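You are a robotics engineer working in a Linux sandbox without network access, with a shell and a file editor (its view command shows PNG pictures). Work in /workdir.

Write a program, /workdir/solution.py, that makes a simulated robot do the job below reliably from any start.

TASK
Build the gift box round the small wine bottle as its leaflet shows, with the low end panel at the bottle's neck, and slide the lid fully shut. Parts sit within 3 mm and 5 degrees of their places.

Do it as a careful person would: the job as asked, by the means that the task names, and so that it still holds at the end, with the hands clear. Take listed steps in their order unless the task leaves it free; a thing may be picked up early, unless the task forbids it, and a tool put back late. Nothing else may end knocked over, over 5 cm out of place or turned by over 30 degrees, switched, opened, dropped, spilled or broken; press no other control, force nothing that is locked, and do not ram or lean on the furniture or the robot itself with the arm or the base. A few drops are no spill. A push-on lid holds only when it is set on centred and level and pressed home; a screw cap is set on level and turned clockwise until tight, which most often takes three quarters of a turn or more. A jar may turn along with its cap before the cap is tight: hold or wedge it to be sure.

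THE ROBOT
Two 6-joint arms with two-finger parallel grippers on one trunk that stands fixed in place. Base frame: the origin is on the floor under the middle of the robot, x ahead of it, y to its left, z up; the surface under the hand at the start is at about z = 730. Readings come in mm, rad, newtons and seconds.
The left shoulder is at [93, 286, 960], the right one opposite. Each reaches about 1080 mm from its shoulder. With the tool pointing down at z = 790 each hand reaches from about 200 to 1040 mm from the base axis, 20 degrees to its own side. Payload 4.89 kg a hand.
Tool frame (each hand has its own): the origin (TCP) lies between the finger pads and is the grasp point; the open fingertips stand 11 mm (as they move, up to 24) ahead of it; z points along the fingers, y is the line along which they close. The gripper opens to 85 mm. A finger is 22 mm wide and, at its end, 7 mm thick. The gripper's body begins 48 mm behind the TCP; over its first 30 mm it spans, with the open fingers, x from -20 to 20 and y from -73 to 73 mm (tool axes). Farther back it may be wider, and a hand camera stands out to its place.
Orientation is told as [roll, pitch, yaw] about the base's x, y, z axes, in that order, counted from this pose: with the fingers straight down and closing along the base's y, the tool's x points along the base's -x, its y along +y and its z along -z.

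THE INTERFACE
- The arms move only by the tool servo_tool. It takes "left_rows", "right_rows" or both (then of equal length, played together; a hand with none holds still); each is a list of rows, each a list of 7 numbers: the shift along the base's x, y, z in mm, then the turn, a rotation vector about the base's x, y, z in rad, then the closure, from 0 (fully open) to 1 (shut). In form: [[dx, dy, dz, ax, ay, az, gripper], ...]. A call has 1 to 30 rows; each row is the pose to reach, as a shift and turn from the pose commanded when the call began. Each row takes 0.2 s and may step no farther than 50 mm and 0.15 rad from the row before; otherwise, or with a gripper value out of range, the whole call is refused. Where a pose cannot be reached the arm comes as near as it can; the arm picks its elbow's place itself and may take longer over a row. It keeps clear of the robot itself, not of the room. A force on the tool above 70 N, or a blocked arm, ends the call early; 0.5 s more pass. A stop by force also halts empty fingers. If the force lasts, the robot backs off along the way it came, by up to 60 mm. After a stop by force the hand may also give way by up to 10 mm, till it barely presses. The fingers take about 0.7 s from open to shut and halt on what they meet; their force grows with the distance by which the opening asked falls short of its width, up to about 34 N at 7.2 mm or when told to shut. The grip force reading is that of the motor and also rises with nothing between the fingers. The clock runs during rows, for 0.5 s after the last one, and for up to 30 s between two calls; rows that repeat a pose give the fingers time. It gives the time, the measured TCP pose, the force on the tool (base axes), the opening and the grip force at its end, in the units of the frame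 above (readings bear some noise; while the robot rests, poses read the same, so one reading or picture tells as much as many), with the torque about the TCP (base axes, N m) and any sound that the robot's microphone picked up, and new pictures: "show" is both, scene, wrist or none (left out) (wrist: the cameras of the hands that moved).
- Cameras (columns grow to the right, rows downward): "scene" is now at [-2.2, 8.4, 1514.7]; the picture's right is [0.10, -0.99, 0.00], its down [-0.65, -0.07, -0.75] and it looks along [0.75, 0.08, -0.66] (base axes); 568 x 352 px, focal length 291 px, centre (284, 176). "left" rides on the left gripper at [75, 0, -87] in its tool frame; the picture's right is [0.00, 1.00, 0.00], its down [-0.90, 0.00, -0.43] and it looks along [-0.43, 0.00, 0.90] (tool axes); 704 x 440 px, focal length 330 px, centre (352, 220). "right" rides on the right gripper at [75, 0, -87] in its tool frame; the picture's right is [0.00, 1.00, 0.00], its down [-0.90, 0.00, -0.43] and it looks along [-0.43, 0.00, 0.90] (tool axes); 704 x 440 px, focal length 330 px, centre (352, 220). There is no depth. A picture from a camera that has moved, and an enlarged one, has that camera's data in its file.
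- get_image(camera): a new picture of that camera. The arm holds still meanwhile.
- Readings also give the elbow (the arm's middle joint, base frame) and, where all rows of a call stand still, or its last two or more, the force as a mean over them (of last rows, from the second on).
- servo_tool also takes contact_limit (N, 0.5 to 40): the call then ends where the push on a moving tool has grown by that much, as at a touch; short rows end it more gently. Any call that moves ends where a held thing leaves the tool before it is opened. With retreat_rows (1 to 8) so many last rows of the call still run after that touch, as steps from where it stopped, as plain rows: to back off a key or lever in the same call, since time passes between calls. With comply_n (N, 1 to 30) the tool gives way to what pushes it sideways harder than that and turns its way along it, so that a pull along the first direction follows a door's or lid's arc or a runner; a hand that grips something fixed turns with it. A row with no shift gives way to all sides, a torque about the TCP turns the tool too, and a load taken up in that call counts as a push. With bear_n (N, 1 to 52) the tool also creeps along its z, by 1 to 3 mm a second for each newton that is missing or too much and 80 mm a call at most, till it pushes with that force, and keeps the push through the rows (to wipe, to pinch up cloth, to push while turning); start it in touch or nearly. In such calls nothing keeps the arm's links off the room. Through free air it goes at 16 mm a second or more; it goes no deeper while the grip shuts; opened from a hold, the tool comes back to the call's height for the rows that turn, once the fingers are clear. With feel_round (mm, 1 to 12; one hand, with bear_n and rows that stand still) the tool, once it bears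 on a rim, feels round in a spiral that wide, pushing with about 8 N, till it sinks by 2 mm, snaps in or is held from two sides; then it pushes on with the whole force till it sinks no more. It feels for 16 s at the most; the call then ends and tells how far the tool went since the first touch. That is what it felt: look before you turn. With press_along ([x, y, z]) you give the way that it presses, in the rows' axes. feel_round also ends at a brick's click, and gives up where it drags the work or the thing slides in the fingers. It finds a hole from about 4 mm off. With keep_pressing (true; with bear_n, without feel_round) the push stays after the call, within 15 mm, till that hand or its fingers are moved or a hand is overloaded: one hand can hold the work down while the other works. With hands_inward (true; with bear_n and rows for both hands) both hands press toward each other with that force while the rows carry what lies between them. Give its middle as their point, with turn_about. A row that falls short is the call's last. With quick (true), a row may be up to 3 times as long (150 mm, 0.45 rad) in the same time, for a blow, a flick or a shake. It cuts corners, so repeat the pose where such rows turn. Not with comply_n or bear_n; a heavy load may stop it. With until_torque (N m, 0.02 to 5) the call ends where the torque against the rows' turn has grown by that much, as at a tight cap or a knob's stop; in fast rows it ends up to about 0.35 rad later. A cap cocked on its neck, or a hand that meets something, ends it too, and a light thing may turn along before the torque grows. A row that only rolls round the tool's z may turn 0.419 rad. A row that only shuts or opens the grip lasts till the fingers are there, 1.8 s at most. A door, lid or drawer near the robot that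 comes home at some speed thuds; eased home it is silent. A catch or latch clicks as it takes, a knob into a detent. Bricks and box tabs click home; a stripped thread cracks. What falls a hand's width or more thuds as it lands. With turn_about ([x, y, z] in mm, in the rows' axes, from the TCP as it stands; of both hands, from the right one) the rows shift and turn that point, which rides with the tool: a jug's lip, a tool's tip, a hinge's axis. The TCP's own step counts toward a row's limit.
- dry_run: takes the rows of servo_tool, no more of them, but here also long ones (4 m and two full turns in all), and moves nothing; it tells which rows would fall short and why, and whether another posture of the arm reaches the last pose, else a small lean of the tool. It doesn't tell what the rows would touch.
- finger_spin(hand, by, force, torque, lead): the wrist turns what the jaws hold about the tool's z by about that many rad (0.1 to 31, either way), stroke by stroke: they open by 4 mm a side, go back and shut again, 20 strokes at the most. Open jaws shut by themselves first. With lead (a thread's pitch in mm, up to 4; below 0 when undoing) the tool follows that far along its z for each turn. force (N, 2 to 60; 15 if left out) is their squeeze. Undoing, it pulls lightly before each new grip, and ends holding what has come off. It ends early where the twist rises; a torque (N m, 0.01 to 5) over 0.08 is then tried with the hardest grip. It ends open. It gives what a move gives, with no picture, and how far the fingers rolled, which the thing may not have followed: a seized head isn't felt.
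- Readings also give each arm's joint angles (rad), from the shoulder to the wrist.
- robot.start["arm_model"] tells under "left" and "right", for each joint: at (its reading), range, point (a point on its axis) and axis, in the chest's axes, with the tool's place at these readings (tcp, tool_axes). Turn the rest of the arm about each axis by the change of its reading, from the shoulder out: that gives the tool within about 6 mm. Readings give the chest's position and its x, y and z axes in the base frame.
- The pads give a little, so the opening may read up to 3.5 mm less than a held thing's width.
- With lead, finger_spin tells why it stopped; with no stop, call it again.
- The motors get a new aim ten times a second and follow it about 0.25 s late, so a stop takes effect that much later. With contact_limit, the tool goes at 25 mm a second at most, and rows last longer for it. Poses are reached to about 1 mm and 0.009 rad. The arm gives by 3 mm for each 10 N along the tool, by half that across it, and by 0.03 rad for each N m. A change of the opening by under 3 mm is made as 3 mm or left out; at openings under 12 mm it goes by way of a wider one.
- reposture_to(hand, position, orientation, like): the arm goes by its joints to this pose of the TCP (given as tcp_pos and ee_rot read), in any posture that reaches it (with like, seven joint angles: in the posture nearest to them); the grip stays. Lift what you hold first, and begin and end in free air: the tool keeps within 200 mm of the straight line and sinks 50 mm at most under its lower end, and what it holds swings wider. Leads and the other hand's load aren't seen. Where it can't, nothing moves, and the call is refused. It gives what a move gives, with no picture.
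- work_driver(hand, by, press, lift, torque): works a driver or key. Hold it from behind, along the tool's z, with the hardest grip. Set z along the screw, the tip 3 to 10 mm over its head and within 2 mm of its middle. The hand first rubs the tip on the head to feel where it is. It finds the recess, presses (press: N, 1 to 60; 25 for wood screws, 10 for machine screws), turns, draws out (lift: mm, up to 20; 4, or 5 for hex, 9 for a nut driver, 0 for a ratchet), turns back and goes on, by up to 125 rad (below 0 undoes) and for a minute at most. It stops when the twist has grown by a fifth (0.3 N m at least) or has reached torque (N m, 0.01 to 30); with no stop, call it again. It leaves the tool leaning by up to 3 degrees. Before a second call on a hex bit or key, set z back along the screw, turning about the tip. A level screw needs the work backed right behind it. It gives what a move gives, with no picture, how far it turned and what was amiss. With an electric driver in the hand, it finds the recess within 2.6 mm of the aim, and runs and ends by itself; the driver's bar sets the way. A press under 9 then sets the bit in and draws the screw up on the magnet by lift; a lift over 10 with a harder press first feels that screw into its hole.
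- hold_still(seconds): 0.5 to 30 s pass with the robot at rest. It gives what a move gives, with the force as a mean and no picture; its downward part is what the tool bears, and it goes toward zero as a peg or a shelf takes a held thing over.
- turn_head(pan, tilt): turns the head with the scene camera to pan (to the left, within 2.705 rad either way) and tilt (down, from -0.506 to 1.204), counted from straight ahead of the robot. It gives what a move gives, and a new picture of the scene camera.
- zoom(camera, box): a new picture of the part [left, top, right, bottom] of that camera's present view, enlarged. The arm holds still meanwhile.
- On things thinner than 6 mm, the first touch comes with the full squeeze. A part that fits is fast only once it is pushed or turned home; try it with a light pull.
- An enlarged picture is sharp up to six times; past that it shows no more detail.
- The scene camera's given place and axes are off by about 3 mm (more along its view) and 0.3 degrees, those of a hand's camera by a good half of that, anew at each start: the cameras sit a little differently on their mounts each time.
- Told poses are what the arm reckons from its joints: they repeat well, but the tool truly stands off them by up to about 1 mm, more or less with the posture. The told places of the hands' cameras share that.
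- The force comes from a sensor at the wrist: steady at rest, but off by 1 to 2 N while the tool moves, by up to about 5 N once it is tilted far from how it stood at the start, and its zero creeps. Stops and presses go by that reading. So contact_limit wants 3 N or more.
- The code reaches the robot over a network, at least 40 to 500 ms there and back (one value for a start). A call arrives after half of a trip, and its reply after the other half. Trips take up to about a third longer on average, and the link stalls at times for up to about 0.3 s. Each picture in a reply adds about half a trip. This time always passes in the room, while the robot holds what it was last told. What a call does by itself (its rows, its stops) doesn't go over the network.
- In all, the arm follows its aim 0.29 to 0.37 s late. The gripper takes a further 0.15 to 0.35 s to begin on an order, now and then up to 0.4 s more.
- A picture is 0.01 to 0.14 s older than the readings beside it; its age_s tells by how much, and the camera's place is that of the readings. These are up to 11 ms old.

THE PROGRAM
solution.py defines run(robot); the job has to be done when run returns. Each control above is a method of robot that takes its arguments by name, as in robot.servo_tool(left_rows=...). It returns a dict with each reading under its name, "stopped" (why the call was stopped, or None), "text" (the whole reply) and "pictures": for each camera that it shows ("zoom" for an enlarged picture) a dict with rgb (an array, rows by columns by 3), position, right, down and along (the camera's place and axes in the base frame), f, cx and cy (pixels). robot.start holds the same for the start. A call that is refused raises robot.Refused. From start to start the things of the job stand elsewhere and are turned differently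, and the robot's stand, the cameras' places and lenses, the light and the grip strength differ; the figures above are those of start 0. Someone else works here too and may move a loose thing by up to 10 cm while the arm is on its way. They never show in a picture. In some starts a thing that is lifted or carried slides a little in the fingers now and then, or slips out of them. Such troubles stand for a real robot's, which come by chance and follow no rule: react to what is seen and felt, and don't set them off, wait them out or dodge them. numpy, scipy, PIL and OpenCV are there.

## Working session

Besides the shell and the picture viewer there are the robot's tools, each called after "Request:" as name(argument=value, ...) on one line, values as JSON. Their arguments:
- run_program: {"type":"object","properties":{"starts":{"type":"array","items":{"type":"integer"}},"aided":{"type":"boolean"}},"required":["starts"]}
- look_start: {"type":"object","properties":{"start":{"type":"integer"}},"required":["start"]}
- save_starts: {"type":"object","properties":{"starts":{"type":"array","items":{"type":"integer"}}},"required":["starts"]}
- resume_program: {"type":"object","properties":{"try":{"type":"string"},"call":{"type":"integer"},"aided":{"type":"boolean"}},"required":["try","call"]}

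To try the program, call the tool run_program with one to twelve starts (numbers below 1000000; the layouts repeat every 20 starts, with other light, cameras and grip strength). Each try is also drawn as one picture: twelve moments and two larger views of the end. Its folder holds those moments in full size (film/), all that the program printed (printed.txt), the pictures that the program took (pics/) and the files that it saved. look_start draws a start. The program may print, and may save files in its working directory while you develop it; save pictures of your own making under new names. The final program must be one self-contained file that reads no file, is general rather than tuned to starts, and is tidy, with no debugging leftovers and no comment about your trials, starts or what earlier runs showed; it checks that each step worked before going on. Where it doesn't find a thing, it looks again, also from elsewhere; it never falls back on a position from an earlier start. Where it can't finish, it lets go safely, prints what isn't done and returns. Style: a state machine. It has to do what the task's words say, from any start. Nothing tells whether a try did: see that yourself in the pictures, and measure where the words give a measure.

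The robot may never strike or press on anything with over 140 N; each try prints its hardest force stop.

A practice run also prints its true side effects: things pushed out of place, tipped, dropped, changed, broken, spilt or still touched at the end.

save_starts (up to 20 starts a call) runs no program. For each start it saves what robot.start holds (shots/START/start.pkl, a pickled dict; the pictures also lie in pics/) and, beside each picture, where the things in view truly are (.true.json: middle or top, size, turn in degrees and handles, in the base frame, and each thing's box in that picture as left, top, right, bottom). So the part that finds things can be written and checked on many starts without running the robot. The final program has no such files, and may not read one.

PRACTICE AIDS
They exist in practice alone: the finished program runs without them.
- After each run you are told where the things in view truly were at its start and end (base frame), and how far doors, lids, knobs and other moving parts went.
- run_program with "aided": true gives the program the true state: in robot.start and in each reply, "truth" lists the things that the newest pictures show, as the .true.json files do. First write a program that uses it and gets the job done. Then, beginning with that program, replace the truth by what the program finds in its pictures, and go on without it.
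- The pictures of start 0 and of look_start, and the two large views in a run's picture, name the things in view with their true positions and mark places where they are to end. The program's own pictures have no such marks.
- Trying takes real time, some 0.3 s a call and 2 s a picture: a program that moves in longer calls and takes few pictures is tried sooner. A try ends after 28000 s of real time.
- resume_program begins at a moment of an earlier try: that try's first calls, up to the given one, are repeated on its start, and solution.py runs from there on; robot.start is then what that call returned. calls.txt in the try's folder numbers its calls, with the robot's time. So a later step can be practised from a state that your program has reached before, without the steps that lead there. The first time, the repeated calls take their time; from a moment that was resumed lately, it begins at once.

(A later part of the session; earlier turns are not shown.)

```bash
cd /workdir; cat dev/src/a_geometry.py dev/src/b_models.py
```

```text
"""Builds the wine gift box round its bottle, in the order of the leaflet, and slides the lid shut.

Every thing has a model made of boxes and edges. The edges are fitted to the pictures to tell
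where it is; the boxes tell what hides it and what a hand would run into. Lengths are in mm,
angles in degrees unless they are named as rad, poses are 4 x 4 matrices in the base frame.
"""
import contextlib
import functools
import itertools
from dataclasses import dataclass, replace

import cv2
import numpy as np
from scipy.spatial.transform import Rotation

X, Y, Z = np.eye(3)
QUARTER_TURNS = np.rint(Rotation.create_group('O').as_matrix())


# ---------------------------------------------------------------------------- poses and boxes

def frame(at=(0, 0, 0), turn=(0, 0, 0)):
    """The pose at a point, turned by a rotation vector in degrees."""
    pose = np.eye(4)
    pose[:3, :3] = Rotation.from_rotvec(np.radians(turn)).as_matrix()
    pose[:3, 3] = at
    return pose


def level(x, y, z, yaw=0.0):
    return frame((x, y, z), yaw * Z)


def from_axes(x, y, z, at):
    return np.vstack([np.column_stack([x, y, z, at]), [0, 0, 0, 1]])


def inverse(pose):
    return np.linalg.inv(pose)


def shifted(pose, by):
    return frame(by) @ pose


def backed(pose, by):
    """A tool pose drawn back along its fingers."""
    return pose @ frame(-by * Z)


def placed(pose, points):
    return np.asarray(points, float) @ pose[:3, :3].T + pose[:3, 3]


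def unit(vectors):
    vectors = np.asarray(vectors, float)
    return vectors / np.maximum(np.linalg.norm(vectors, axis=-1, keepdims=True), 1e-9)


def cross(a, b):
    """The cross product of two single vectors, much faster than numpy's."""
    return np.array([a[1] * b[2] - a[2] * b[1], a[2] * b[0] - a[0] * b[2], a[0] * b[1] - a[1] * b[0]])


def turn_between(start, end):
    """The rotation vector, in degrees and base axes, that turns one pose into the other."""
    return np.degrees(Rotation.from_matrix(end[:3, :3] @ start[:3, :3].T).as_rotvec())


def apart(start, end):
    """Distance and angle between two poses."""
    return np.linalg.norm(end[:3, 3] - start[:3, 3]), np.linalg.norm(turn_between(start, end))


def is_near(first, second, distance, angle):
    return np.all(np.less(apart(first, second), (distance, angle)))


def angle_between(a, b):
    return np.degrees(np.arccos(np.clip(unit(a) @ unit(b), -1, 1)))


def heading(direction):
    return np.degrees(np.arctan2(direction[1], direction[0]))


def blend(start, end, share, extra_turns=0):
    """A pose on the way between two others; the turn about the vertical may go the long way."""
    whole = Rotation.from_matrix(end[:3, :3] @ start[:3, :3].T)
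    quat = whole.as_quat(canonical=True)
    twist = np.degrees(2 * np.arctan2(quat[2], quat[3]))
    swing = turn_between(start, frame(turn=-twist * Z) @ end)
    pose = frame(turn=share * (twist + 360 * extra_turns) * Z) @ frame(turn=share * swing) @ start
    pose[:3, 3] = start[:3, 3] + share * (end[:3, 3] - start[:3, 3])
    return pose


def grid(*ranges):
    """All combinations of some ranges; each is 0 or (from, to, step)."""
    axes = [np.arange(r[0], r[1] + r[2] / 2, r[2]) if r else [0.0] for r in ranges]
    return np.array(list(itertools.product(*axes)))


def padded(points, by):
    """The corners of a cube round each point."""
    return (np.asarray(points)[:, None] + grid(*[(-by, by, 2 * by)] * 3)).reshape(-1, 3)


def boxes(*spans):
    """Boxes from (x0, x1, y0, y1, z0, z1). Each is five rows: its axes, middle and half size."""
    spans = np.reshape(spans, (-1, 3, 2)).astype(float)
    axes = np.tile(np.eye(3), (len(spans), 1, 1))
    half = np.abs(spans[..., 1] - spans[..., 0]) / 2
    return np.concatenate([axes, spans.mean(2)[:, None], half[:, None]], 1)


def beam(start, end, across, width, depth):
    """A box from one point to another, `width` wide along the direction `across`."""
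    start, end = np.asarray(start, float), np.asarray(end, float)
    along = unit(end - start)
    third = unit(cross(along, across))
    half = np.array([np.linalg.norm(end - start), width, depth]) / 2
    return np.array([[along, cross(third, along), third, (start + end) / 2, half]])


def placed_boxes(pose, group):
    moved = group.copy()
    moved[:, :4] = group[:, :4] @ pose[:3, :3].T
    moved[:, 3] += pose[:3, 3]
    return moved


def grown(group, by):
    bigger = group.copy()
    bigger[:, 4] += by
    return bigger


def corners(group):
    signs = np.array(list(itertools.product((-1, 1), repeat=3)))
    return group[:, None, 3] + (signs * group[:, None, 4]) @ group[:, :3]


def clearance(first, second):
    """The least gap between two groups of boxes, by separating axes; at most 60."""
    span = [np.einsum('nij,ni->nj', np.abs(g[:, :3]), g[:, 4]) for g in (first, second)]
    rough = np.abs(first[:, None, 3] - second[None, :, 3]) - span[0][:, None] - span[1][None]
    near = np.nonzero(rough.max(2) < 60)
    if not len(near[0]):
        return 60.0
    a, b = first[near[0]], second[near[1]]
    crossed = np.cross(a[:, :3, None], b[:, None, :3]).reshape(-1, 9, 3)
    axes = np.concatenate([a[:, :3], b[:, :3], unit(crossed)], 1)
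    gaps = np.abs(np.einsum('nkj,nj->nk', axes, b[:, 3] - a[:, 3]))
    for g in (a, b):
        gaps -= np.einsum('nki,ni->nk', np.abs(axes @ g[:, :3].transpose(0, 2, 1)), g[:, 4])
    gaps[:, 6:][np.linalg.norm(crossed, axis=2) < 1e-3] = -np.inf
    return min(60.0, gaps.max(1).min())


def first_hits(eye, points, group):
    """What share of its way from the eye to each point a ray goes before it enters one of the boxes."""
    origin = np.einsum('mij,mj->mi', group[:, :3], eye - group[:, 3])
    rays = np.einsum('mij,nj->nmi', group[:, :3], points - eye)
    rays[np.abs(rays) < 1e-9] = 1e-9
    half = group[:, 4] - 0.4
    low, high = (-half - origin) / rays, (half - origin) / rays
    enters, leaves = np.minimum(low, high).max(2), np.maximum(low, high).min(2)
    return np.where((enters < leaves) & (enters > 0), enters, np.inf).min(1)


def hidden(eye, points, group):
    return first_hits(eye, points, group) < 0.998


# ---------------------------------------------------------------------------- models of the things

def edge(start, end, normal_a, normal_b):
    """Marks along an edge. Each is four rows: point, direction, the normals of its two faces.

    Long edges are marked more thinly, so that they don't outvote the short ones.
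    """
    length = np.linalg.norm(end - start)
    count = int(1.8 * np.sqrt(length))
    points = start + np.outer((np.arange(count) + 0.5) / count, end - start)
    return np.array([[point, (end - start) / length, normal_a, normal_b] for point in points])


def prism(outline, low, high, axes=(X, Y, Z)):
    """Marks on the outer edges of a counter-clockwise outline drawn out along the third axis."""
    ring = np.array(outline, float) @ np.array(axes[:2])
    up = axes[2]
    sides = unit(np.roll(ring, -1, 0) - ring)
    normal = np.cross(axes[0], axes[1])
    outward = np.cross(sides, normal)
    marks = []
    for k, (point, following) in enumerate(zip(ring, np.roll(ring, -1, 0))):
        marks.append(edge(point + low * up, following + low * up, outward[k], -up))
        marks.append(edge(point + high * up, following + high * up, outward[k], up))
        if np.cross(sides[k - 1], sides[k]) @ normal > 0.6:
            marks.append(edge(point + low * up, point + high * up, outward[k - 1], outward[k]))
    return np.concatenate(marks)


def block(x0, x1, y0, y1, z0, z1):
    return prism([(x0, y0), (x1, y0), (x1, y1), (x0, y1)], z0, z1)


def rim(x, y, half_x, half_y):
    """Marks round a rectangle that is seen from above at z = 0."""
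    marks = block(x - half_x, x + half_x, y - half_y, y + half_y, -10, 0)
    marks = marks[marks[:, 0, 2] == 0]
    marks[:, 2:] = Z
    return marks


class Shape:
    """A solid: `solids` are its boxes, of which `trim` are walnut, and `marks` lie on its edges."""

    def __init__(self, spans, marks=None, trim=()):
        self.solids, self.trim = boxes(*spans, *trim), boxes(*trim)
        self.marks = np.concatenate(marks or [block(*span) for span in (*spans, *trim)])
        self.corners = corners(self.solids).reshape(-1, 3)
        self.middle = (self.corners.min(0) + self.corners.max(0)) / 2

    def marks_for(self, eye):
        """The marks that are turned to an eye, given in the shape's own frame."""
        sight = unit(eye - self.marks[:, 0])
        facing = np.einsum('nkj,nj->nk', self.marks[:, 2:], sight)
        outline = (facing.max(1) > 0.02) & (facing.min(1) <= 0.02)
        return self.marks[outline | (facing.min(1) > 0.15)]


class BottleShape(Shape):
    """A solid of revolution about z, whose outline depends on where it is seen from.

    To an eye close by, the glass mirrors too much to show a true outline.
    """
    PROFILE = np.array([(0, 26), (107, 26), (142, 13), (157, 13), (158, 13.3), (196, 13.3)])

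    def __init__(self):
        spans = [(-a, a, -b, b, 0, 107) for a, b in ((26, 3), (3, 26), (23, 12), (12, 23), (18.5, 18.5))]
        spans += [(-13, 13, -13, 13, 107, 126)]
        spans += [(-a, a, -b, b, 126, 196) for a, b in ((13.3, 3), (3, 13.3), (11.5, 7), (7, 11.5))]
        rings = []
        for radius, z, end in ((25.3, 0.3, -Z), (13.3, 158, None), (13.3, 196, Z)):
            for angle in np.radians(np.arange(0, 360, 8)):
                out = np.cos(angle) * X + np.sin(angle) * Y
                rings.append([[radius * out + z * Z, np.cross(Z, out), out, out if end is None else end]])
        super().__init__(spans, rings)

    def marks_for(self, eye):
        if np.linalg.norm(eye - self.middle) < 140:
            return self.marks[:0]
        z = np.append(np.arange(4.0, 158, 6.0), np.arange(159.0, 196, 3.0))
        radius = np.interp(z, *self.PROFILE.T)
        slope = (np.interp(z + 2, *self.PROFILE.T) - np.interp(z - 2, *self.PROFILE.T)) / 4
        cosine = (radius + slope * (eye[2] - z)) / np.hypot(eye[0], eye[1])
        z, radius, slope, cosine = (v[np.abs(cosine) < 0.95] for v in (z, radius, slope, cosine))
        marks = [super().marks_for(eye)]
        for side in (-1, 1):
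            angle = np.arctan2(eye[1], eye[0]) + side * np.arccos(cosine)
            out = np.outer(np.cos(angle), X) + np.outer(np.sin(angle), Y)
            points = radius[:, None] * out + np.outer(z, Z)
            marks.append(np.stack([points, unit(slope[:, None] * out + Z), out, out], 1))
        return np.concatenate(marks)


def cradle_shape(half, height, radius):
    """A plate whose notch is an arc round the bottle's axis, which lies 40 above its foot."""
    limit = np.arccos((40 - height) / radius)
    arc = [(radius * np.sin(a), 40 - radius * np.cos(a)) for a in np.linspace(limit, -limit, 8)]
    outline = [(-half, 0), (half, 0), (half, height), *arc, (-half, height)]
    spans = [(-half, half, -4, 4, 0, 40 - radius)]
    spans += [(s * arc[0][0], s * half, -4, 4, 0, height) for s in (-1, 1)]
    spans += [(s * arc[2][0], s * half, -4, 4, 0, arc[2][1]) for s in (-1, 1)]
    return Shape(spans, [prism(outline, -4, 4, (X, Z, Y))])


def post_shape():
    """Grooves run down the +x and +y faces; z = 0 is the shoulder above the tenon."""
    outline = [(-9, -9), (9, -9), (9, -3.3), (4.7, -3.3), (4.7, 3.3), (9, 3.3), (9, 9),
               (3.3, 9), (3.3, 4.7), (-3.3, 4.7), (-3.3, 9), (-9, 9)]
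    tenon = (-6, 6, -6, 6, -7.5, 0)
    spans = [(-9, 4.7, -9, 4.7, 0, 76), (0, 9, -9, -3.3, 0, 76), (-9, -3.3, 0, 9, 0, 76),
             (3.3, 9, 3.3, 9, 0, 76), tenon]
    below = block(-6, 6, -6, 6, -7, 0)
    return Shape(spans, [prism(outline, 0, 76), below[below[:, 0, 2] < 0]])


def end_panel_shape(height, *trim):
    """A plate whose lowest 2 mm are tapered, which alone tells which way up a plain one lies."""
    taper = [[(s * (45.8 + 0.6 * z), t * (1.8 + 0.6 * z), z), unit((0.6 * s, 0.6 * t, 1)), s * X, t * Y]
             for s in (-1, 1) for t in (-1, 1) for z in np.linspace(0.4, 1.0, 4)]
    spans = [(-47, 47, -3, 3, 2, height), (-45.8, 45.8, -1.8, 1.8, 0, 2)]
    strips = [block(*span) for span in trim]
    strips = [marks[(marks[:, 0, 2] < height) & (np.abs(marks[:, 0, 1]) == 4)] for marks in strips]
    return Shape(spans, [block(-47, 47, -3, 3, 0, height), taper, *strips], trim)


def lid_shape():
    """The tapered nose is at -x and the handle at +x; z = 0 is the underside."""
    outline = [(-111, -40.5), (-107, -42.5), (111, -42.5), (111, 42.5), (-107, 42.5), (-111, 40.5)]
    plate = prism(outline, 0, 6)
    nose = plate[:, 0, 0] < -110
    plate[nose, 0, 2] = 1.2 + 0.6 * plate[nose, 0, 2]
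    handle = (95, 110, -25.5, 25.5, 6, 21.5)
    return Shape([(-111, 111, -42.5, 42.5, 0, 6)], [plate, block(*handle)], [handle])


@dataclass(frozen=True, eq=False)
class Kind:
    """A sort of part.

    spots:      for each of its materials, points inside it that show this material
    material:   what it is made of apart from its trim, if that is the same all over
    sites:      where fingers can take it, best first: the axis along which they close, the box between them
    twins:      turns about z that leave it as it was
    lookalikes: turns about z that change it only a little
    entries:    how far before its seat it meets the box, each time anew
    pauses:     how far before its seat it is looked at again
    way_out:    the floor's direction from which it comes
    play:       how far it may lie off its seat: along the floor's y, upward, and as a lean
    joint:      what holds it in the box
    sag:        how far its weight may tilt it against the pads
    """
    name: str
    shape: Shape
    spots: dict
    material: str
    sites: tuple
    twins: tuple = (0,)
    lookalikes: tuple = ()
    entries: tuple = (7.5,)
    pauses: tuple = ()
    way_out: tuple = (0, 0, 1)
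    play: tuple = (0.4, 3.0, 1.5)
    joint: str = 'cradles'
    sag: float = 0.25

    def flips(self):
        """The distinct quarter turns about its middle after which it fills much the same room."""
        size, middle, flips = np.ptp(self.shape.corners, axis=0), self.shape.middle, []
        for turn in QUARTER_TURNS:
            flip = from_axes(*turn, middle) @ frame(-middle)
            known = any(is_near(flip, other @ level(0, 0, 0, twin), 1, 1) for other in flips for twin in self.twins)
            if not known and np.allclose(np.abs(turn) @ size, size, atol=8):
                flips.append(flip)
        return flips


def panel_kind(name, shape, half, height, face, twins, more_sites=()):
    sites = [(1, (x - 11, x + 11, *face, height - 18, height)) for x in (0, -half / 2, half / 2)]
    sites += [(2, (x - 11, x + 11, -3, 3, 0, height)) for x in (0, -half / 2, half / 2, 11 - half, half - 11)]
    sites += [(1, (x - 11, x + 11, -3, 3, 0, 18)) for x in (0, -half / 2, half / 2)]
    sites += [(1, (s * (half - 18), s * half, -3, 3, 14, 36)) for s in (-1, 1)]
    spots = {'pine': grid((3 - half, half - 3, (half - 3) / 4), 0, (3, height - 3, (height - 6) / 4))}
    return Kind(name, shape, spots, 'pine', (*sites, *more_sites), twins,
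                entries=(76.0,), pauses=(80.0,), joint='grooves')


def cradle_kind(name, half, height, radius, sites):
    points = grid((2.5 - half, half - 2.5, (half - 2.5) / 4), 0, (2.5, height - 2.5, (height - 5) / 4))
    spots = {'cherry': points[np.linalg.norm(points - 40 * Z, axis=1) > radius + 2]}
    horns = [(2, (s * (half - 14), s * half, -4, 4, 0, height)) for s in (-1, 1)]
    return Kind(name, cradle_shape(half, height, radius), spots, 'cherry', (*sites, *horns), (0, 180),
                play=(0.4, 3.0, 3.0), joint='socket')


# Plates have x along their length, y across their faces and z = 0 at their lower edge.
POST = Kind('corner post', post_shape(), {'walnut': grid((-5, 5, 10), (-5, 5, 10), (-3, 73, 9.5))}, 'walnut',
            tuple((axis, (-9, 9, -9, 9, z, z + 30)) for z in (46, 23, 0) for axis in (0, 1)),
            lookalikes=(90, 180, 270), play=(0.4, 3.0, 3.0), joint='socket')
FOOT_CRADLE = cradle_kind('foot cradle', 35, 27, 26.4,
                          ((0, (-35, 35, -4, 4, 11, 27)), (0, (-35, 35, -4, 4, 0, 16)),
                           (1, (9, 31, -4, 4, 10, 21)), (1, (-31, -9, -4, 4, 10, 21)), (2, (-11, 11, -4, 4, 0, 16))))
NECK_CRADLE = cradle_kind('neck cradle', 22, 37, 13.4, ((1, (-11, 11, -4, 4, 11, 29)), (0, (-22, 22, -4, 4, 15, 37))))
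BOTTLE = Kind('bottle', BottleShape(),
              {'capsule': grid((-6, 6, 12), (-6, 6, 12), (163, 191, 7)),
               'glass': grid((-12, 12, 24), (-12, 12, 24), (8, 116, 18))}, None,
              ((0, (-26, 26, -9, 9, 67, 89)), (0, (-26, 26, -9, 9, 82, 104))), tuple(range(0, 360, 10)),
              entries=(10.0,), play=(3.0, 3.0, 1.5))
RAILS = [(-98.6, 98.6, 3, 13, 71, 76), (-98.6, 98.6, 3, 13, 58.7, 64.7)]
SIDE_PANEL = panel_kind('side panel', Shape([(-103, 103, -3, 3, 0, 76)], trim=RAILS), 103, 76, (-3, 13), (0,),
                        [(2, (x - 11, x + 11, 4, 13, 58.7, 76)) for x in (-50, 50)])
STRIPS = [(-42.5, 42.5, 3, 4, 70.7, 76), (-42.5, 42.5, -4, -3, 70.7, 76)]
TALL_PANEL = panel_kind('tall end panel', end_panel_shape(76, *STRIPS), 47, 76, (-4, 4), (0, 180))
LOW_PANEL = panel_kind('low end panel', end_panel_shape(64), 47, 64, (-3, 3), (0, 180))
LID = Kind('lid', lid_shape(), {'pine': grid((-106, 90, 28), (-38, 38, 19), (3, 3, 1))}, 'pine',
           ((0, (94.5, 110.5, -11, 11, 9, 24)),),
           entries=(222.0, 204.0, 6.0), pauses=(180.0, 100.0, 25.0), way_out=(0, -1, 0), play=(3.0, 0.2, 0.1),
           joint='rails', sag=0.5)

# The box floor has z = 0 at its top and the bottle's foot towards +y.
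FLOOR = Shape([(-67, 67, -123, 123, -14, 0)],
              [rim(0, 0, 67, 123), rim(0, 60, 35.2, 4.2), rim(0, -72, 22.2, 4.2)]
              + [rim(x, y, 6.2, 6.2) for x in (-52, 52) for y in (-108, 108)])

# The leaflet's steps, each with its part's seat in the floor's frame.
STEPS = [(POST, level(52, 108, 0, 180)), (POST, level(52, -108, 0, 90)),
         (POST, level(-52, 108, 0, -90)), (POST, level(-52, -108, 0, 0)),
         (FOOT_CRADLE, level(0, 60, -7.7)), (NECK_CRADLE, level(0, -72, -7.7)),
         (BOTTLE, frame((0, 97.0, 32), 90 * X)),
         (SIDE_PANEL, level(52, 0, 0, 90)), (SIDE_PANEL, level(-52, 0, 0, -90)),
         (TALL_PANEL, level(0, 108, 0)), (LOW_PANEL, level(0, -108, 0)),
         (LID, level(0, -6, 64.8, -90))]

# The kit's frame is that of the floor as it is laid out on the board.
TABLE_HEIGHT, TABLE_TOP, BOARD_TOP = 730.0, -26.0, -14.0
BOARD = Shape([(-170, 140, -440, 440, TABLE_TOP, BOARD_TOP)])
RACK_SPANS = [(-148, -112, -395, -185, BOARD_TOP, 0), (-135, -84, 177, 423, BOARD_TOP, -1),
              (-84, 75, 177, 423, BOARD_TOP, 11)]
RACKS = Shape(RACK_SPANS + [(-56, 16, -385, -190, BOARD_TOP, 2)], [block(*span) for span in RACK_SPANS])
PINE_RACKS = [0, 3]
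TABLE_SPAN = np.array([(-240, -585), (200, 585)])
LEAFLET_SLOPE = np.array([(161, 0, -28), (307, 0, 237)])
TABLE_AND_LEAFLETS = np.concatenate([boxes((-900, 900, -1200, 1200, -90, TABLE_TOP)), beam(*LEAFLET_SLOPE, Y, 880, 8)])
RACKED = [(POST, level(-130, y, 0, yaw)) for y, yaw in ((-215, 0), (-265, -90), (-315, -90), (-365, 180))]
RACKED += [(NECK_CRADLE, level(-115, 236, -9, -90)), (SIDE_PANEL, level(50, 300, -9, -90)),
           (SIDE_PANEL, level(-5, 300, -9, -90)), (TALL_PANEL, level(-60, 236, -9, -90)),
           (LOW_PANEL, level(-60, 364, -9, -90)), (LID, level(-20, -286, 2, -90))]


class Body:
    """A shape at the pose where it is believed to be, with its material if that is the same all over."""

    def __init__(self, shape, pose, material=None):
        self.shape, self.pose, self.material = shape, pose, material

    @property
    def solids(self):
        return placed_boxes(self.pose, self.shape.solids)

    @property
    def middle(self):
        return placed(self.pose, self.shape.middle)

    @property
    def corners(self):
        return placed(self.pose, self.shape.corners)


class Part(Body):
    """A part of the kit.

    `step` is the number of the step that built it in, if one has; a part is `askew` if it
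    doesn't sit well there and no hand can get at it.
    """

    def __init__(self, kind, pose):
        super().__init__(kind.shape, pose, kind.material)
        self.kind, self.step, self.askew = kind, None, False
```

```bash
cd /workdir; grep -n -i "trial" dev/src/*.py; cat dev/src/i_finder.py
```

```text
dev/src/c_vision.py:198:    """Moves a freedom to the best of many trial changes, as a start for `fit`.
dev/src/i_finder.py:80:    Many trial poses are each let down till they rest on something, and rated by colours and
dev/src/i_finder.py:82:    lay on a thing that is not known to be there. A trial is a turn and a middle.
dev/src/i_finder.py:131:    def first_trials(self, clues, count):
dev/src/i_finder.py:132:        """Trials that put some spot of the part on a pixel of its colour, most of them nearly level."""
dev/src/i_finder.py:153:        turns, middles = map(np.concatenate, zip(*(self.first_trials(clues, 3000) for clues in self.clues)))


# ---------------------------------------------------------------------------- finding a lost part

class Relief:
    """The height of the known things over the table, in cells of the kit's frame, a little slimmed."""
    CELL, CORNER, SIZE = 2.0, np.array([-260.0, -760.0]), (760, 270)

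    def __init__(self, bench):
        self.to_kit = inverse(bench.board.pose)
        heights = np.full(self.SIZE, bench.board.pose[2, 3] + TABLE_TOP, np.float32)
        group = corners(np.concatenate([body.solids for body in bench.bodies]))
        for box in group[np.argsort(group[:, :, 2].max(1))]:
            cv2.fillConvexPoly(heights, cv2.convexHull(self.cells(box)), box[:, 2].max())
        ys, xs = self.CORNER[::-1, None, None] + self.CELL * np.indices(self.SIZE)
        leaflets = bench.board.pose[2, 3] + np.interp(xs, *LEAFLET_SLOPE[:, ::2].T) - 1000 * (np.abs(ys) > 440)
        self.heights = cv2.erode(np.maximum(heights, leaflets.astype(np.float32)), np.ones((3, 3)))

    def covers(self, points, margin):
        """Which points are over the table."""
        on_plan = placed(self.to_kit, points)[..., :2]
        return ((on_plan > TABLE_SPAN[0] - margin) & (on_plan < TABLE_SPAN[1] + margin)).all(-1)

    def cells(self, points):
        return np.rint((placed(self.to_kit, points)[..., :2] - self.CORNER) / self.CELL).astype(np.int32)

    def under(self, points):
        cells = np.clip(self.cells(points), 0, np.array(self.SIZE[::-1]) - 1)
        return self.heights[cells[..., 1], cells[..., 0]]


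class Clues:
    """What one picture tells of a kind of part: where its colours show unexplained, and the edges."""
    STRIDE = 4

    def __init__(self, view, kind, bench, relief):
        self.view = view
        pixels = np.stack(np.meshgrid(*(np.arange(self.STRIDE / 2, n, self.STRIDE) for n in view.size)), -1)
        ends = view.eye + view.rays(pixels).reshape(-1, 3)
        depth = first_hits(view.eye, ends, np.concatenate([body.solids for body in bench.bodies] + [view.robot_solids]))
        self.depth = self.enlarged(np.minimum(depth, 5000).reshape(pixels.shape[:2]))
        scale = view.focal * -view.pose[2, 2] / (view.eye[2] - TABLE_HEIGHT)
        beyond = ~relief.covers(view.meets(ends - view.eye, TABLE_HEIGHT), 0) & (kind is not BOTTLE)
        self.colours = {}
        for material in kind.spots:
            explained = beyond | (first_hits(view.eye, ends, grown(bench.showing(material), 1.5)) < depth)
            suits = likeness(view.image, material) * (2 - 0.8 * self.enlarged(explained.reshape(pixels.shape[:2]))) - 1
            self.colours[material] = cv2.GaussianBlur(suits.astype(np.float32), (0, 0), max(1.0, 1.2 * scale))
        self.edges = np.stack(view.edge_maps(max(1.0, 1.5 * scale)))

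    def enlarged(self, values):
        return cv2.resize(values.astype(np.float32), tuple(self.view.size), interpolation=cv2.INTER_NEAREST)

    def look_up(self, points):
        """The rows and columns at which points appear, and whether the picture would show them."""
        pixels = np.rint(self.view.project(points)).astype(int)
        inside = ((pixels >= 0) & (pixels < self.view.size)).all(-1)
        columns, rows = np.moveaxis(pixels * inside[..., None], -1, 0)
        depths = (points - self.view.eye) @ self.view.pose[:3, 2]
        return rows, columns, inside & (depths < self.depth[rows, columns] + 4)

    def colour_merit(self, material, points):
        rows, columns, shown = self.look_up(points)
        return (self.colours[material][rows, columns] * shown).mean(1)

    def edge_merit(self, marks):
        """For many sets of marks, how clearly those that form the outline lie on edges."""
        points = marks[:, :, 0]
        facing = np.einsum('nmkj,nmj->nmk', marks[:, :, 2:], self.view.eye - points) > 0
        outline = facing[..., 0] != facing[..., 1]
        rows, columns, shown = self.look_up(points)
        along = self.view.project(points + marks[:, :, 1]) - self.view.project(points)
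        directions = np.rint(np.arctan2(along[..., 0], -along[..., 1]) * 8 / np.pi).astype(int) % 8
        return ((self.edges[directions, rows, columns] - 0.2) * outline * shown).sum(1) / (outline.sum(1) + 3)


class Finder:
    """Searches pictures for a part in any attitude.

    Many trial poses are each let down till they rest on something, and rated by colours and
    edges. The better ones are varied ever more finely; some may then stay higher up, as if they
    lay on a thing that is not known to be there. A trial is a turn and a middle.
    """

    def __init__(self, bench, kind, views):
        self.kind, self.relief = kind, Relief(bench)
        self.clues = [Clues(view, kind, bench, self.relief) for view in views]
        self.random = np.random.default_rng(0)
        shape = kind.shape
        self.spots = {material: spots - shape.middle for material, spots in kind.spots.items()}
        self.faces = unit(1 / np.ptp(shape.corners, axis=0))
        self.marks = self.random.permutation(shape.marks)[:70]
        self.marks[:, 0] -= shape.middle
        self.feet = np.concatenate([self.marks[:, 0], np.unique(shape.corners, axis=0) - shape.middle])
        self.radius = np.linalg.norm(self.feet, axis=1).max()

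    def settled(self, turns, middles):
        feet = middles[:, None] + self.feet @ turns.transpose(0, 2, 1)
        return middles + np.outer((self.relief.under(feet) - feet[..., 2]).max(1), Z)

    def pose_of(self, turn, middle):
        return from_axes(*turn.T, middle) @ frame(-self.kind.shape.middle)

    def levelled(self, pose):
        """Makes a pose level if it nearly is, and lets it rest on what is just under it."""
        up = pose[:3, :3] @ unit(np.where(np.abs(pose[2, :3]) < 0.06, 0, pose[2, :3]))
        turn = Rotation.from_rotvec(cross(up, Z)).as_matrix() @ pose[:3, :3]
        middle = placed(pose, self.kind.shape.middle)
        resting = self.settled(turn[None], middle[None])[0]
        return self.pose_of(turn, resting if abs(resting[2] - middle[2]) < 3 else middle)

    def colour_merits(self, turns, middles):
        """How well the part's colours would show; seen edge-on, it would explain less of a picture."""
        total = 0
        for clues in self.clues:
            facing = np.abs(np.einsum('nij,ni->nj', turns, unit(clues.view.eye - middles))) @ self.faces
            for material, spots in self.spots.items():
                merit = clues.colour_merit(material, middles[:, None] + spots @ turns.transpose(0, 2, 1))
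                total += np.minimum(merit, merit * (0.5 + 0.6 * facing)) / len(self.spots)
        return total

    def colour_merit(self, pose):
        return self.colour_merits(pose[None, :3, :3], placed(pose, [self.kind.shape.middle]))[0]

    def merits(self, turns, middles):
        marks = (self.marks.reshape(-1, 3) @ turns.transpose(0, 2, 1)).reshape(len(turns), -1, 4, 3)
        marks[:, :, 0] += middles[:, None]
        edges = sum(clues.edge_merit(marks) for clues in self.clues)
        return edges + self.colour_merits(turns, middles) - 10 * ~self.relief.covers(middles, 40)

    def first_trials(self, clues, count):
        """Trials that put some spot of the part on a pixel of its colour, most of them nearly level."""
        material, spots = next(iter(self.spots.items()))
        rays = clues.view.rays(np.argwhere(clues.colours[material] > 0)[:, ::-1])
        values = clues.colours[material][clues.colours[material] > 0]
        weights = values ** 2 * self.relief.covers(clues.view.meets(rays, TABLE_HEIGHT + 30), self.radius + 25)
        if not weights.any():
            return np.eye(3)[None], clues.view.eye[None] * Z
        rays = self.random.choice(rays, count, p=weights / weights.sum(dtype=float))
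        leans = self.random.normal(size=(count, 3)) * self.random.choice((0, 0.15, 0.5), (count, 1))
        yaws = np.outer(self.random.uniform(0, 2 * np.pi, count), Z)
        turns = (Rotation.from_rotvec(yaws) * Rotation.from_rotvec(leans)).as_matrix()
        turns = turns @ self.random.choice(QUARTER_TURNS, count)
        offsets = np.einsum('nij,nj->ni', turns, self.random.choice(spots, count))
        heights = np.full((count, 1), TABLE_HEIGHT + 30)
        for _ in range(3):
            middles = self.settled(turns, clues.view.meets(rays, heights) - offsets)
            heights = (middles + offsets)[:, 2:]
        return turns, middles

    def best_poses(self, count):
        """The best poses found, well apart from each other."""
        turns, middles = map(np.concatenate, zip(*(self.first_trials(clues, 3000) for clues in self.clues)))
        merits = self.merits(turns, middles)
        for keep, spread in ((300, 7), (200, 6), (120, 5), (80, 4), (50, 3), (30, 2), (20, 1.5), (20, 1)):
            best = np.argsort(-merits)[:keep]
            noise = spread * self.random.normal(size=(2, len(best), 2000 // keep, 3))
            noise *= self.random.choice((0, 1, 4), noise.shape, p=(0.45, 0.45, 0.1))
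            noise[:, :, 0] = 0
            middles = (middles[best, None] + noise[1] @ turns[best].transpose(0, 2, 1)).reshape(-1, 3)
            varied = Rotation.from_rotvec(1.3 / self.radius * noise[0].reshape(-1, 3)).as_matrix()
            turns = np.repeat(turns[best], noise.shape[2], 0) @ varied
            resting = self.settled(turns, middles)
            lifts = (middles - resting)[:, 2].clip(0) * (np.arange(len(middles)) % 2 == 0)
            middles = resting + np.outer(lifts, Z)
            merits = self.merits(turns, middles) - 0.1 * len(self.clues) * np.tanh(lifts / 10)
            winners = merits.reshape(len(best), -1).argmax(1) + noise.shape[2] * np.arange(len(best))
            turns, middles, merits = turns[winners], middles[winners], merits[winners]
        chosen = []
        for k in np.argsort(-merits)[:20]:
            pose = self.pose_of(turns[k], middles[k])
            if not any(is_near(pose @ flip, other, 5, 10) for other in chosen for flip in self.kind.flips):
                chosen.append(pose)
        return chosen[:count]
```

```bash
cd /workdir; cat dev/src/d_arm.py; cat dev/src/c_vision.py
```

```text
# ---------------------------------------------------------------------------- the arms and cameras

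FULL_OPENING = 85.0
TOOL_DOWN = np.diag([-1.0, 1.0, -1.0, 1.0])
HAND_CAMERA = frame((75, 0, -87), -25.5 * Y) @ frame(turn=90 * Z)


class Setback(Exception):
    """A step went wrong; the message tells how, and the weight how much it counts towards giving up."""

    def __init__(self, message, weight=1):
        super().__init__(message)
        self.weight = weight


def told_pose(picture):
    pose = from_axes(*(picture[key] for key in ('right', 'down', 'along', 'position')))
    pose[:3, :3] = Rotation.from_matrix(pose[:3, :3]).as_matrix()
    return pose


def fingertip(opening):
    """How far ahead of the TCP the fingertips stand; they swing on links of 57 mm."""
    return 24 - 57.15 + np.sqrt(57.15 ** 2 - (opening / 2 - 6.2) ** 2)


@functools.lru_cache(None)
def finger_solids(opening):
    tip, inner = fingertip(opening), opening / 2
    spans = []
    for s in (-1, 1):
        spans += [(-11, 11, s * inner, s * (inner + 7), tip - 38, tip),
                  (-7.5, 7.5, s * (inner + 7), s * (inner + 14), tip - 42, tip - 7)]
    return boxes(*spans)


@functools.lru_cache(None)
def palm_solids(opening):
    """Finger links, gripper body, camera and the box opposite the camera, in the tool frame."""
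    tip, inner = fingertip(opening), opening / 2
    swing = 0.57 - np.arcsin((inner - 6.2) / 57.15)
    links = [((inner + 12, tip - 38), (inner + 27, tip - 57), 28), ((inner + 8, tip - 43), (13, -84), 39),
             ((inner + 23, tip - 52), (31 + 33 * np.cos(swing), -95 + 32 * np.sin(swing)), 28)]
    group = [boxes((-20, 20, -30, 30, -80, -48), (-20, 20, -64, 64, -96, -64), (-38, 38, -40, 40, -200, -76),
                   (62, 100, -16, 16, -122, -81), (-57, -30, -25, 25, -130, -78))]
    for s, (start, end, width) in itertools.product((-1, 1), links):
        group.append(beam((0, s * start[0], start[1]), (0, s * end[0], end[1]), X, width, 13))
    return np.concatenate(group)


@dataclass
class Posture:
    """How much reach an arm has left, how far its wrist is spun, and the beams along its links."""
    spare_reach: float
    spin: float
    beams: list

    def links(self):
        return np.concatenate([beam(start, end, across, size, size) for start, end, across, size in self.beams])


class Arm:
    """One arm: its kinematics, its latest readings, what it holds and the rows that move it."""

    def __init__(self, robot, name):
        self.robot, self.name = robot, name
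        self.side = 1 if name == 'left' else -1
        model = robot.start['arm_model'][name]
        points, axes = np.array(model['point']), np.array(model['axis'])
        self.base = points[0] + robot.start['chest position']
        self.upper = np.linalg.norm(cross(points[3] - points[1], axes[1]))
        self.fore = np.linalg.norm(cross(points[4] - points[3], axes[1]))
        self.offset = (points[5] - points[0]) @ axes[1]
        self.wrist = abs((points[6] - points[5]) @ axes[5])
        self.hand = abs((np.array(model['tcp']) - points[5]) @ axes[6])
        self.spin_limit = np.degrees(model['range'][6][1]) - 5
        self.load = self.hold = None
        self.bias, self.sightings = np.zeros(3), 0
        self.read(robot.start)
        self.sight(robot.start['pictures'][name])
        self.aim, self.checks = self.pose, 3
        self.asked = FULL_OPENING if self.opening > 80 else 0.0

    def read(self, reply):
        turn = Rotation.from_euler('xyz', reply[self.name + '_ee_rot']).as_rotvec(degrees=True)
        self.reading = frame(reply[self.name + '_tcp_pos'], turn) @ TOOL_DOWN
        self.opening = float(np.clip(reply[self.name + '_opening'], 0, FULL_OPENING))
        self.believe(shifted(self.reading, self.bias))

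    def sight(self, picture):
        """Takes the tool's pose from that of its camera, which is steadier than the readings."""
        self.believe(told_pose(picture) @ inverse(HAND_CAMERA))
        self.sightings += 1
        self.bias = self.bias + (self.pose[:3, 3] - self.reading[:3, 3] - self.bias) / self.sightings

    def believe(self, pose):
        self.pose = pose
        if self.load:
            self.load.pose = pose @ self.hold

    def carry(self, part):
        """From now on the part rides with the tool as it stands; None for an empty hand."""
        self.load = part
        self.hold = inverse(self.pose) @ part.pose if part else None

    def check_aim(self):
        """In free air the tool stands at its aim, give or take; the mean of such checks tells the aim."""
        self.checks += 1
        self.aim = blend(self.aim, self.pose, 1 / self.checks)

    def upward_force(self):
        reply = self.robot.hold_still(seconds=0.8)
        return reply[self.name + '_ft_force'][2]

    def leaning(self, target, lean):
        """The turn that leans a hand over a point back towards its shoulder."""
        return frame(turn=lean * cross(unit((target - self.base) * (1, 1, 0)), Z))

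    def posture(self, pose):
        """The elbow-up posture for a tool pose; None if it is out of reach or near a lock."""
        tool = pose[:3, 2]
        centre = pose[:3, 3] - self.hand * tool
        out = (centre - self.base)[:2]
        if np.linalg.norm(out) < 300:
            return None
        bearing = np.arctan2(out[1], out[0]) - np.arcsin(self.offset / np.linalg.norm(out))
        ahead = np.cos(bearing) * X + np.sin(bearing) * Y
        aside = cross(Z, ahead)
        link = cross(tool, aside)
        if np.linalg.norm(link) < 0.35:
            return None
        link = unit(link)
        knuckle = centre - self.wrist * link
        root = knuckle - self.offset * aside
        reach = np.linalg.norm(root - self.base)
        spare = self.upper + self.fore - reach
        spin = np.degrees(np.arctan2(cross(link, pose[:3, 0]) @ tool, -link @ pose[:3, 0]))
        if spare < 6 or abs(spin) > self.spin_limit:
            return None
        line = (root - self.base) / reach
        foot = (reach ** 2 + self.upper ** 2 - self.fore ** 2) / (2 * reach)
        elbow = self.base + foot * line + np.sqrt(self.upper ** 2 - foot ** 2) * cross(line, aside)
        inward = np.sign(self.offset) * aside
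        return Posture(spare, spin, [
            (centre - 60 * tool, centre + 60 * tool, link, 84), (knuckle - 60 * link, centre, aside, 84),
            (root - 60 * inward, knuckle, link, 84), (elbow, root, aside, 90),
            (elbow - 45 * inward, elbow + 205 * inward, line, 120),
            (self.base + 138 * inward, elbow + 138 * inward, aside, 130)])

    @property
    def solids(self):
        """The boxes of the arm and hand as they stand."""
        hand = np.concatenate([finger_solids(round(self.opening)), palm_solids(round(self.opening))])
        posture = self.posture(self.pose)
        return np.concatenate([placed_boxes(self.pose, hand)] + ([posture.links] if posture else []))

    def follow(self, poses, **options):
        """Runs through poses, one for each row; tells why it stopped, if it did.

        Rows count from the aim: the pose last asked for, which the tool only comes near to.
        After a stop the aim is known only roughly.
        """
        closure = 1 - self.asked / FULL_OPENING
        for first in range(0, len(poses), 29):
            chunk = poses[first:first + 29]
            rows = [[*(pose[:3, 3] - self.aim[:3, 3]), *np.radians(turn_between(self.aim, pose)), closure]
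                    for pose in chunk + chunk[-1:]]
            reply = self.robot.servo_tool(**{self.name + '_rows': np.array(rows).tolist()}, show='none', **options)
            self.read(reply)
            stopped = reply['stopped'] or (None if is_near(self.pose, chunk[-1], 10, 5) else 'the arm fell short')
            if stopped:
                self.aim, self.checks = self.pose, 0
                return stopped
            self.aim = chunk[-1]
        if not options and np.linalg.norm(rows[-1][:3]) > 20:
            self.check_aim()
        return None

    def line(self, goal, step=30.0, **options):
        return self.follow(between(self.aim, goal, step), **options)

    def set_opening(self, opening):
        self.asked = float(np.clip(opening, 0, FULL_OPENING))
        self.follow([self.aim] * 2)


def between(start, end, step=30.0, extra_turns=0):
    """Poses on a straight line, at most `step` mm and 7 degrees apart; the last is the end."""
    turned = sum(apart(blend(start, end, k / 4, extra_turns), blend(start, end, (k + 1) / 4, extra_turns))[1]
                 for k in range(4))
    count = int(max(apart(start, end)[0] / step, turned / min(7.0, step)) - 0.01) + 1
    return [blend(start, end, k / count, extra_turns) for k in range(1, count + 1)]


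class Cameras:
    """Takes pictures and corrects their told poses by what calibration has found."""

    def __init__(self, robot, arms):
        self.robot, self.arms = robot, arms
        names = ['scene'] + [arm.name for arm in arms]
        self.mounts = {name: np.eye(4) for name in names}
        self.gains = {name: np.ones(3) for name in names}
        self.whole = {name: self.view(name, robot.start['pictures'][name]) for name in names}

    def view(self, name, picture):
        robot_solids = grown(np.concatenate([arm.solids for arm in self.arms]), 2.0)
        return View(picture, told_pose(picture) @ self.mounts[name], self.gains[name], robot_solids)

    def balance(self, name, views, floor):
        """Takes the colour cast out of a camera's pictures, by the pine of the floor in the first."""
        points = placed(floor.pose, list(itertools.product(range(-40, 41, 10), range(-50, 41, 10), (0,))))
        colour = np.median(views[0].sample(views[0].project(points)[None])[0], 0)
        gains = np.clip(FLOOR_TINT * colour[1] / colour, 0.85, 1.18)
        self.gains[name] = self.gains[name] * gains
        for view in views:
            view.image *= gains

    def hand(self, arm):
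        picture = self.robot.get_image(camera=arm.name)['pictures'][arm.name]
        arm.sight(picture)
        return self.view(arm.name, picture)

    def turn_head(self, pan, tilt):
        self.whole['scene'] = self.view('scene', self.robot.turn_head(pan=pan, tilt=tilt)['pictures']['scene'])
        return self.whole['scene']

    def zoom(self, name, points):
        """The part of a camera's view that shows these points, enlarged."""
        if name != 'scene':
            self.whole[name].pose = self.arms[name == 'right'].pose @ HAND_CAMERA
        size, pixels = self.whole[name].size, self.whole[name].project(points)
        low, high = pixels.min(0) - 4, pixels.max(0) + 4
        extent = size * np.clip(np.max((high - low) / size), 1 / 6, 1)
        corner = np.clip((low + high - extent) / 2, 0, size - extent)
        box = [int(value) for value in (*corner, *(corner + extent))]
        return self.view(name, self.robot.zoom(camera=name, box=box)['pictures']['zoom'])

    def all_round(self, arm, points):
        """Pictures of some points from the hand that is near them, the head and the other hand."""
        others = [other.name for other in self.arms if other is not arm and not other.load]
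        return [self.hand(arm)] + [self.zoom(name, points) for name in ('scene', *others)]


# ---------------------------------------------------------------------------- fitting models to pictures

EDGE_CONTRAST = 0.025
GAMMA = 2.2

# For each material: the logarithms of red and of blue over green, how far they may stray,
# and the least and greatest logarithm of green.
MATERIALS = {'teal': (-0.36, 0.03, 0.2, 3.0, 6.0), 'pine': (0.18, -0.29, 0.19, 3.3, 6.0),
             'walnut': (0.3, -0.25, 0.25, 0.0, 4.55), 'cherry': (0.5, -0.39, 0.26, 2.0, 4.9),
             'capsule': (1.3, 0.2, 0.8, 0.0, 5.0), 'glass': (0.0, -0.05, 0.35, 0.0, 4.0)}
FLOOR_TINT, TABLE_TINT = np.array([(1.14, 1.0, 0.765), (0.985, 1.0, 1.035)])


def likeness(colours, material):
    """For each colour, from 0 to 1, how well it suits a material; in a glare, red can rise no more."""
    red, blue, stray, darkest, brightest = MATERIALS[material]
    logs = np.log(colours + 5)
    green = logs[..., 1]
    glare = np.clip((colours[..., 1] - 210) / 45, 0, 1)
    off = np.hypot(logs[..., 0] - green - red * (1 - glare), logs[..., 2] - green - blue * (1 - 0.1 * glare))
    shade = np.minimum(green - darkest, brightest - green)
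    return np.clip(np.minimum(3 * (1.15 - off / stray), 1 + 4 * shade), 0, 1)


class View:
    """A picture with its camera's pose, and the boxes of the robot that stood in it."""

    def __init__(self, picture, pose, gains, robot_solids):
        self.pose = pose
        light = (picture['rgb'] * gains ** (1 - (picture['rgb'] / 255) ** 6)).astype(np.float32) ** GAMMA
        self.image = cv2.GaussianBlur(light, (0, 0), 0.8) ** (1 / GAMMA)
        self.size = np.array(self.image.shape[1::-1])
        self.focal = picture['f']
        self.centre = np.array([picture['cx'], picture['cy']]) - 0.5
        self.robot_solids = robot_solids

    @property
    def eye(self):
        return self.pose[:3, 3]

    def project(self, points):
        local = (points - self.eye) @ self.pose[:3, :3]
        return self.centre + self.focal * local[..., :2] / np.maximum(local[..., 2:], 1e-3)

    def rays(self, pixels):
        """The directions through some pixels, each 1 long in the camera's depth."""
        return (pixels - self.centre) / self.focal @ self.pose[:3, :2].T + self.pose[:3, 2]

    def meets(self, rays, heights):
        """Where some rays come down to a height."""
        return self.eye + rays * (heights - self.eye[2]) / np.minimum(rays[:, 2:], -1e-3)

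    def shows(self, points, solids):
        """Which points lie in the picture and are hidden neither by the boxes nor by the robot."""
        pixels = self.project(points)
        seen = ((pixels > 4) & (pixels < self.size - 5)).all(-1)
        seen[seen] = ~hidden(self.eye, points[seen], np.concatenate([solids, self.robot_solids]))
        return seen

    def sample(self, pixels):
        pixels = pixels.astype(np.float32)
        return cv2.remap(self.image, pixels[..., 0], pixels[..., 1], cv2.INTER_LINEAR,
                         borderMode=cv2.BORDER_REPLICATE)

    def read(self, values, points):
        """Looks up a map of the picture's size where the points appear; 0 outside it."""
        pixels = np.rint(self.project(points)).astype(int)
        inside = ((pixels >= 0) & (pixels < self.size)).all(-1)
        pixels[~inside] = 0
        return values[pixels[..., 1], pixels[..., 0]] * inside

    def edge_maps(self, blur):
        """For eight directions across an edge, how clear such an edge is near each pixel."""
        brightness = np.linalg.norm(self.image, axis=2) + 60
        down, right = np.gradient(self.image, axis=(0, 1))
        changes = [np.linalg.norm(right * np.cos(a) + down * np.sin(a), axis=2) / brightness
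                   for a in np.arange(8) * np.pi / 8]
        maps = [np.clip((changes[k] - changes[k - 4] - EDGE_CONTRAST / 2) / 0.05, 0, 1) for k in range(8)]
        disc = cv2.getStructuringElement(cv2.MORPH_ELLIPSE, (2 * int(blur / 2) + 1,) * 2)
        return [cv2.GaussianBlur(cv2.dilate(merit.astype(np.float32), disc), (0, 0), blur) for merit in maps]


class Trace:
    """The edges of one body as they should appear in one view, and what the picture has there."""

    def __init__(self, view, body, solids):
        self.view, self.body = view, body
        marks = body.shape.marks_for(placed(inverse(body.pose), view.eye))
        points = placed(body.pose, marks[:, 0])
        ahead = view.project(points + 0.5 * marks[:, 1] @ body.pose[:3, :3].T)
        pixels = view.project(points)
        keep = view.shows(points, solids)
        depth = np.linalg.norm(points - view.eye, axis=1)
        keep &= np.linalg.norm(ahead - pixels, axis=1) > 0.1 * view.focal / depth
        self.points, self.pixels = marks[keep, 0], pixels[keep]
        self.along = unit(ahead - pixels)[keep]
        self.across = self.along[:, ::-1] * (-1, 1)
        inside = view.project(points - 0.5 * marks[:, 2:].sum(1) @ body.pose[:3, :3].T) - pixels
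        self.across[np.einsum('nj,nj->n', inside[keep], self.across) < 0] *= -1
        within = marks[keep, None, 0] - 0.1 * marks[keep, None, 2:].sum(2) - body.shape.trim[:, 3]
        self.on_trim = (np.abs(within) < body.shape.trim[:, 4]).all(2).any(1)
        self.scale = view.focal / np.linalg.norm(body.middle - view.eye)
        self.found = self.strength = None

    def __len__(self):
        return len(self.points)

    def contrast(self, reach):
        """Across each mark, from -reach to reach pixels: the change of light, the relative change
        of colour, and how well the colour a little farther in suits the body."""
        steps = np.arange(-reach - 1, reach + 4)
        line = self.pixels[:, None] + steps[:, None] * self.across[:, None]
        colours = sum(self.view.sample(line + k * self.along[:, None]) for k in (-1.5, 0, 1.5)) / 3
        before, after = colours[:, :-4], colours[:, 2:-2]
        change = np.linalg.norm(after ** GAMMA - before ** GAMMA, axis=2)
        relative = np.linalg.norm(after - before, axis=2) / 2 / (np.linalg.norm(colours[:, 1:-3], axis=2) + 60)
        suits = likeness(colours, self.body.material) if self.body.material else np.ones(line.shape[:2])
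        suits[self.on_trim] = likeness(colours[self.on_trim], 'walnut')
        return change, relative, np.maximum(suits[:, 3:-1], suits[:, 4:]).clip(0.25)

    def match(self, reach):
        """Finds for each mark the most telling edge within reach."""
        change, relative, suits = self.contrast(reach + 1)
        before, here, after, relative = change[:, :-2], change[:, 1:-1], change[:, 2:], relative[:, 1:-1]
        steps = np.arange(-reach, reach + 1)
        peaks = ((here >= before) & (here > after) & (relative > EDGE_CONTRAST)) * suits[:, 1:-1]
        merit = peaks * np.minimum(relative, 0.15) * np.exp(-(steps / (reach + 0.5)) ** 2)
        best = (np.arange(len(self)), merit.argmax(1))
        bend = np.minimum(before[best] - 2 * here[best] + after[best], -1e-9)
        offset = steps[best[1]] + np.clip((before[best] - after[best]) / (2 * bend), -1, 1)
        self.found = self.pixels + offset[:, None] * self.across
        self.strength = peaks[best] * np.minimum(relative[best] / 0.08, 1)

    def misses(self):
        pixels = self.view.project(placed(self.body.pose, self.points))
        return np.einsum('nj,nj->n', self.found - pixels, self.across)

    def slopes(self, freedom):
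        """Pixels across each edge for each of the six motions of a freedom."""
        points = placed(self.body.pose, self.points)
        axes = self.view.pose[:3, :3]
        local = (points - self.view.eye) @ axes
        depth_part = -np.einsum('nj,nj->n', self.across, local[:, :2] / local[:, 2:])
        pull = self.view.focal / local[:, 2:] * np.column_stack([self.across, depth_part]) @ axes.T
        result = np.zeros((len(self), 6))
        for mover, sign in ((self.body, 1), (self.view, -1)):
            if mover in freedom.pivots:
                pivot = freedom.pivots[mover] @ freedom.motion
                result[:, :3] += sign * pull @ pivot[:3, :3]
                result[:, 3:] += sign * np.radians(np.cross(points - pivot[:3, 3], pull) @ pivot[:3, :3])
        return result


class Freedom:
    """Lets bodies or cameras shift and turn together, each way by about its spread.

    The six motions are counted in the pivot's axes; without a pivot, in each mover's own.
    """

    def __init__(self, movers, spread, pivot=None):
        self.pivots = {mover: mover.pose if pivot is None else pivot for mover in movers}
        self.starts = {mover: mover.pose for mover in movers}
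        self.spread = np.maximum(spread, 1e-3)
        self.value = np.zeros(6)

    @property
    def motion(self):
        return frame(self.value[:3], self.value[3:])

    def add(self, change):
        self.value = self.value + change
        for mover, pivot in self.pivots.items():
            mover.pose = pivot @ self.motion @ inverse(pivot) @ self.starts[mover]


def traces_of(views, bodies, scenery):
    solids = np.concatenate([body.solids for body in dict.fromkeys([*bodies, *scenery])])
    traces = [Trace(view, body, solids) for view in views for body in bodies]
    return [trace for trace in traces if len(trace)]


def scores(traces, freedom, changes, slack):
    """How well the edges would lie on contrast after each change, give or take `slack` mm."""
    total = np.zeros(len(changes))
    for trace in traces:
        moves = changes @ trace.slopes(freedom).T
        reach = int(min(np.abs(moves).max(), 90)) + 2
        _, relative, suits = trace.contrast(reach)
        merit = suits * np.clip((relative - EDGE_CONTRAST / 2) / 0.06, 0, 1)
        blur = max(0.7, slack * trace.scale)
        merit = cv2.GaussianBlur(merit, (int(6 * blur) | 1, 1), blur)
        index = np.clip(np.rint(moves).astype(int) + reach, 0, 2 * reach)
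        total += merit[np.arange(len(trace)), index].sum(1)
    return total


def search(views, bodies, scenery, freedom, changes, slack=0.7):
    """Moves a freedom to the best of many trial changes, as a start for `fit`.

    Where the pictures leave a doubt, things are taken to have stayed in place.
    """
    total = scores(traces_of(views, bodies, scenery), freedom, changes, slack)
    total += 3 * np.exp(-np.sum((freedom.value + changes) ** 2, 1) / 8)
    freedom.add(changes[total.argmax()])


def fit(views, bodies, scenery, freedoms, reaches=(6, 4, 2, 2)):
    """Moves the freedoms till the bodies' edges lie on those of the pictures.

    Blur makes a body look a little fatter or thinner all round; that much is left out.
    """
    weight = np.concatenate([1 / freedom.spread ** 2 for freedom in freedoms])
    for reach in reaches:
        traces = traces_of(views, bodies, scenery)
        for trace in traces:
            trace.match(reach)
        for _ in range(3):
            normal = np.diag(weight)
            pull = -weight * np.concatenate([freedom.value for freedom in freedoms])
            for trace in traces:
                misses = trace.misses()
                trust = trace.strength / (1 + (misses / (0.3 * reach)) ** 2)
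                slopes = np.hstack([trace.slopes(freedom) for freedom in freedoms])
                weighted = slopes.T * trust - np.outer(trust @ slopes, trust) / (trust.sum() + 8)
                normal = normal + weighted @ slopes
                pull = pull + weighted @ misses
            for freedom, change in zip(freedoms, np.linalg.solve(normal, pull).reshape(-1, 6)):
                freedom.add(change)


def confirmations(views, bodies, scenery):
    """For each mark on the bodies' visible edges, from 0 to 1, how clearly the pictures confirm it."""
    values = [np.zeros(0)]
    for trace in traces_of(views, bodies, scenery):
        trace.match(2)
        values.append(trace.strength * (np.abs(trace.misses()) < max(1.3, 0.45 * trace.scale)))
    return np.concatenate(values)
```

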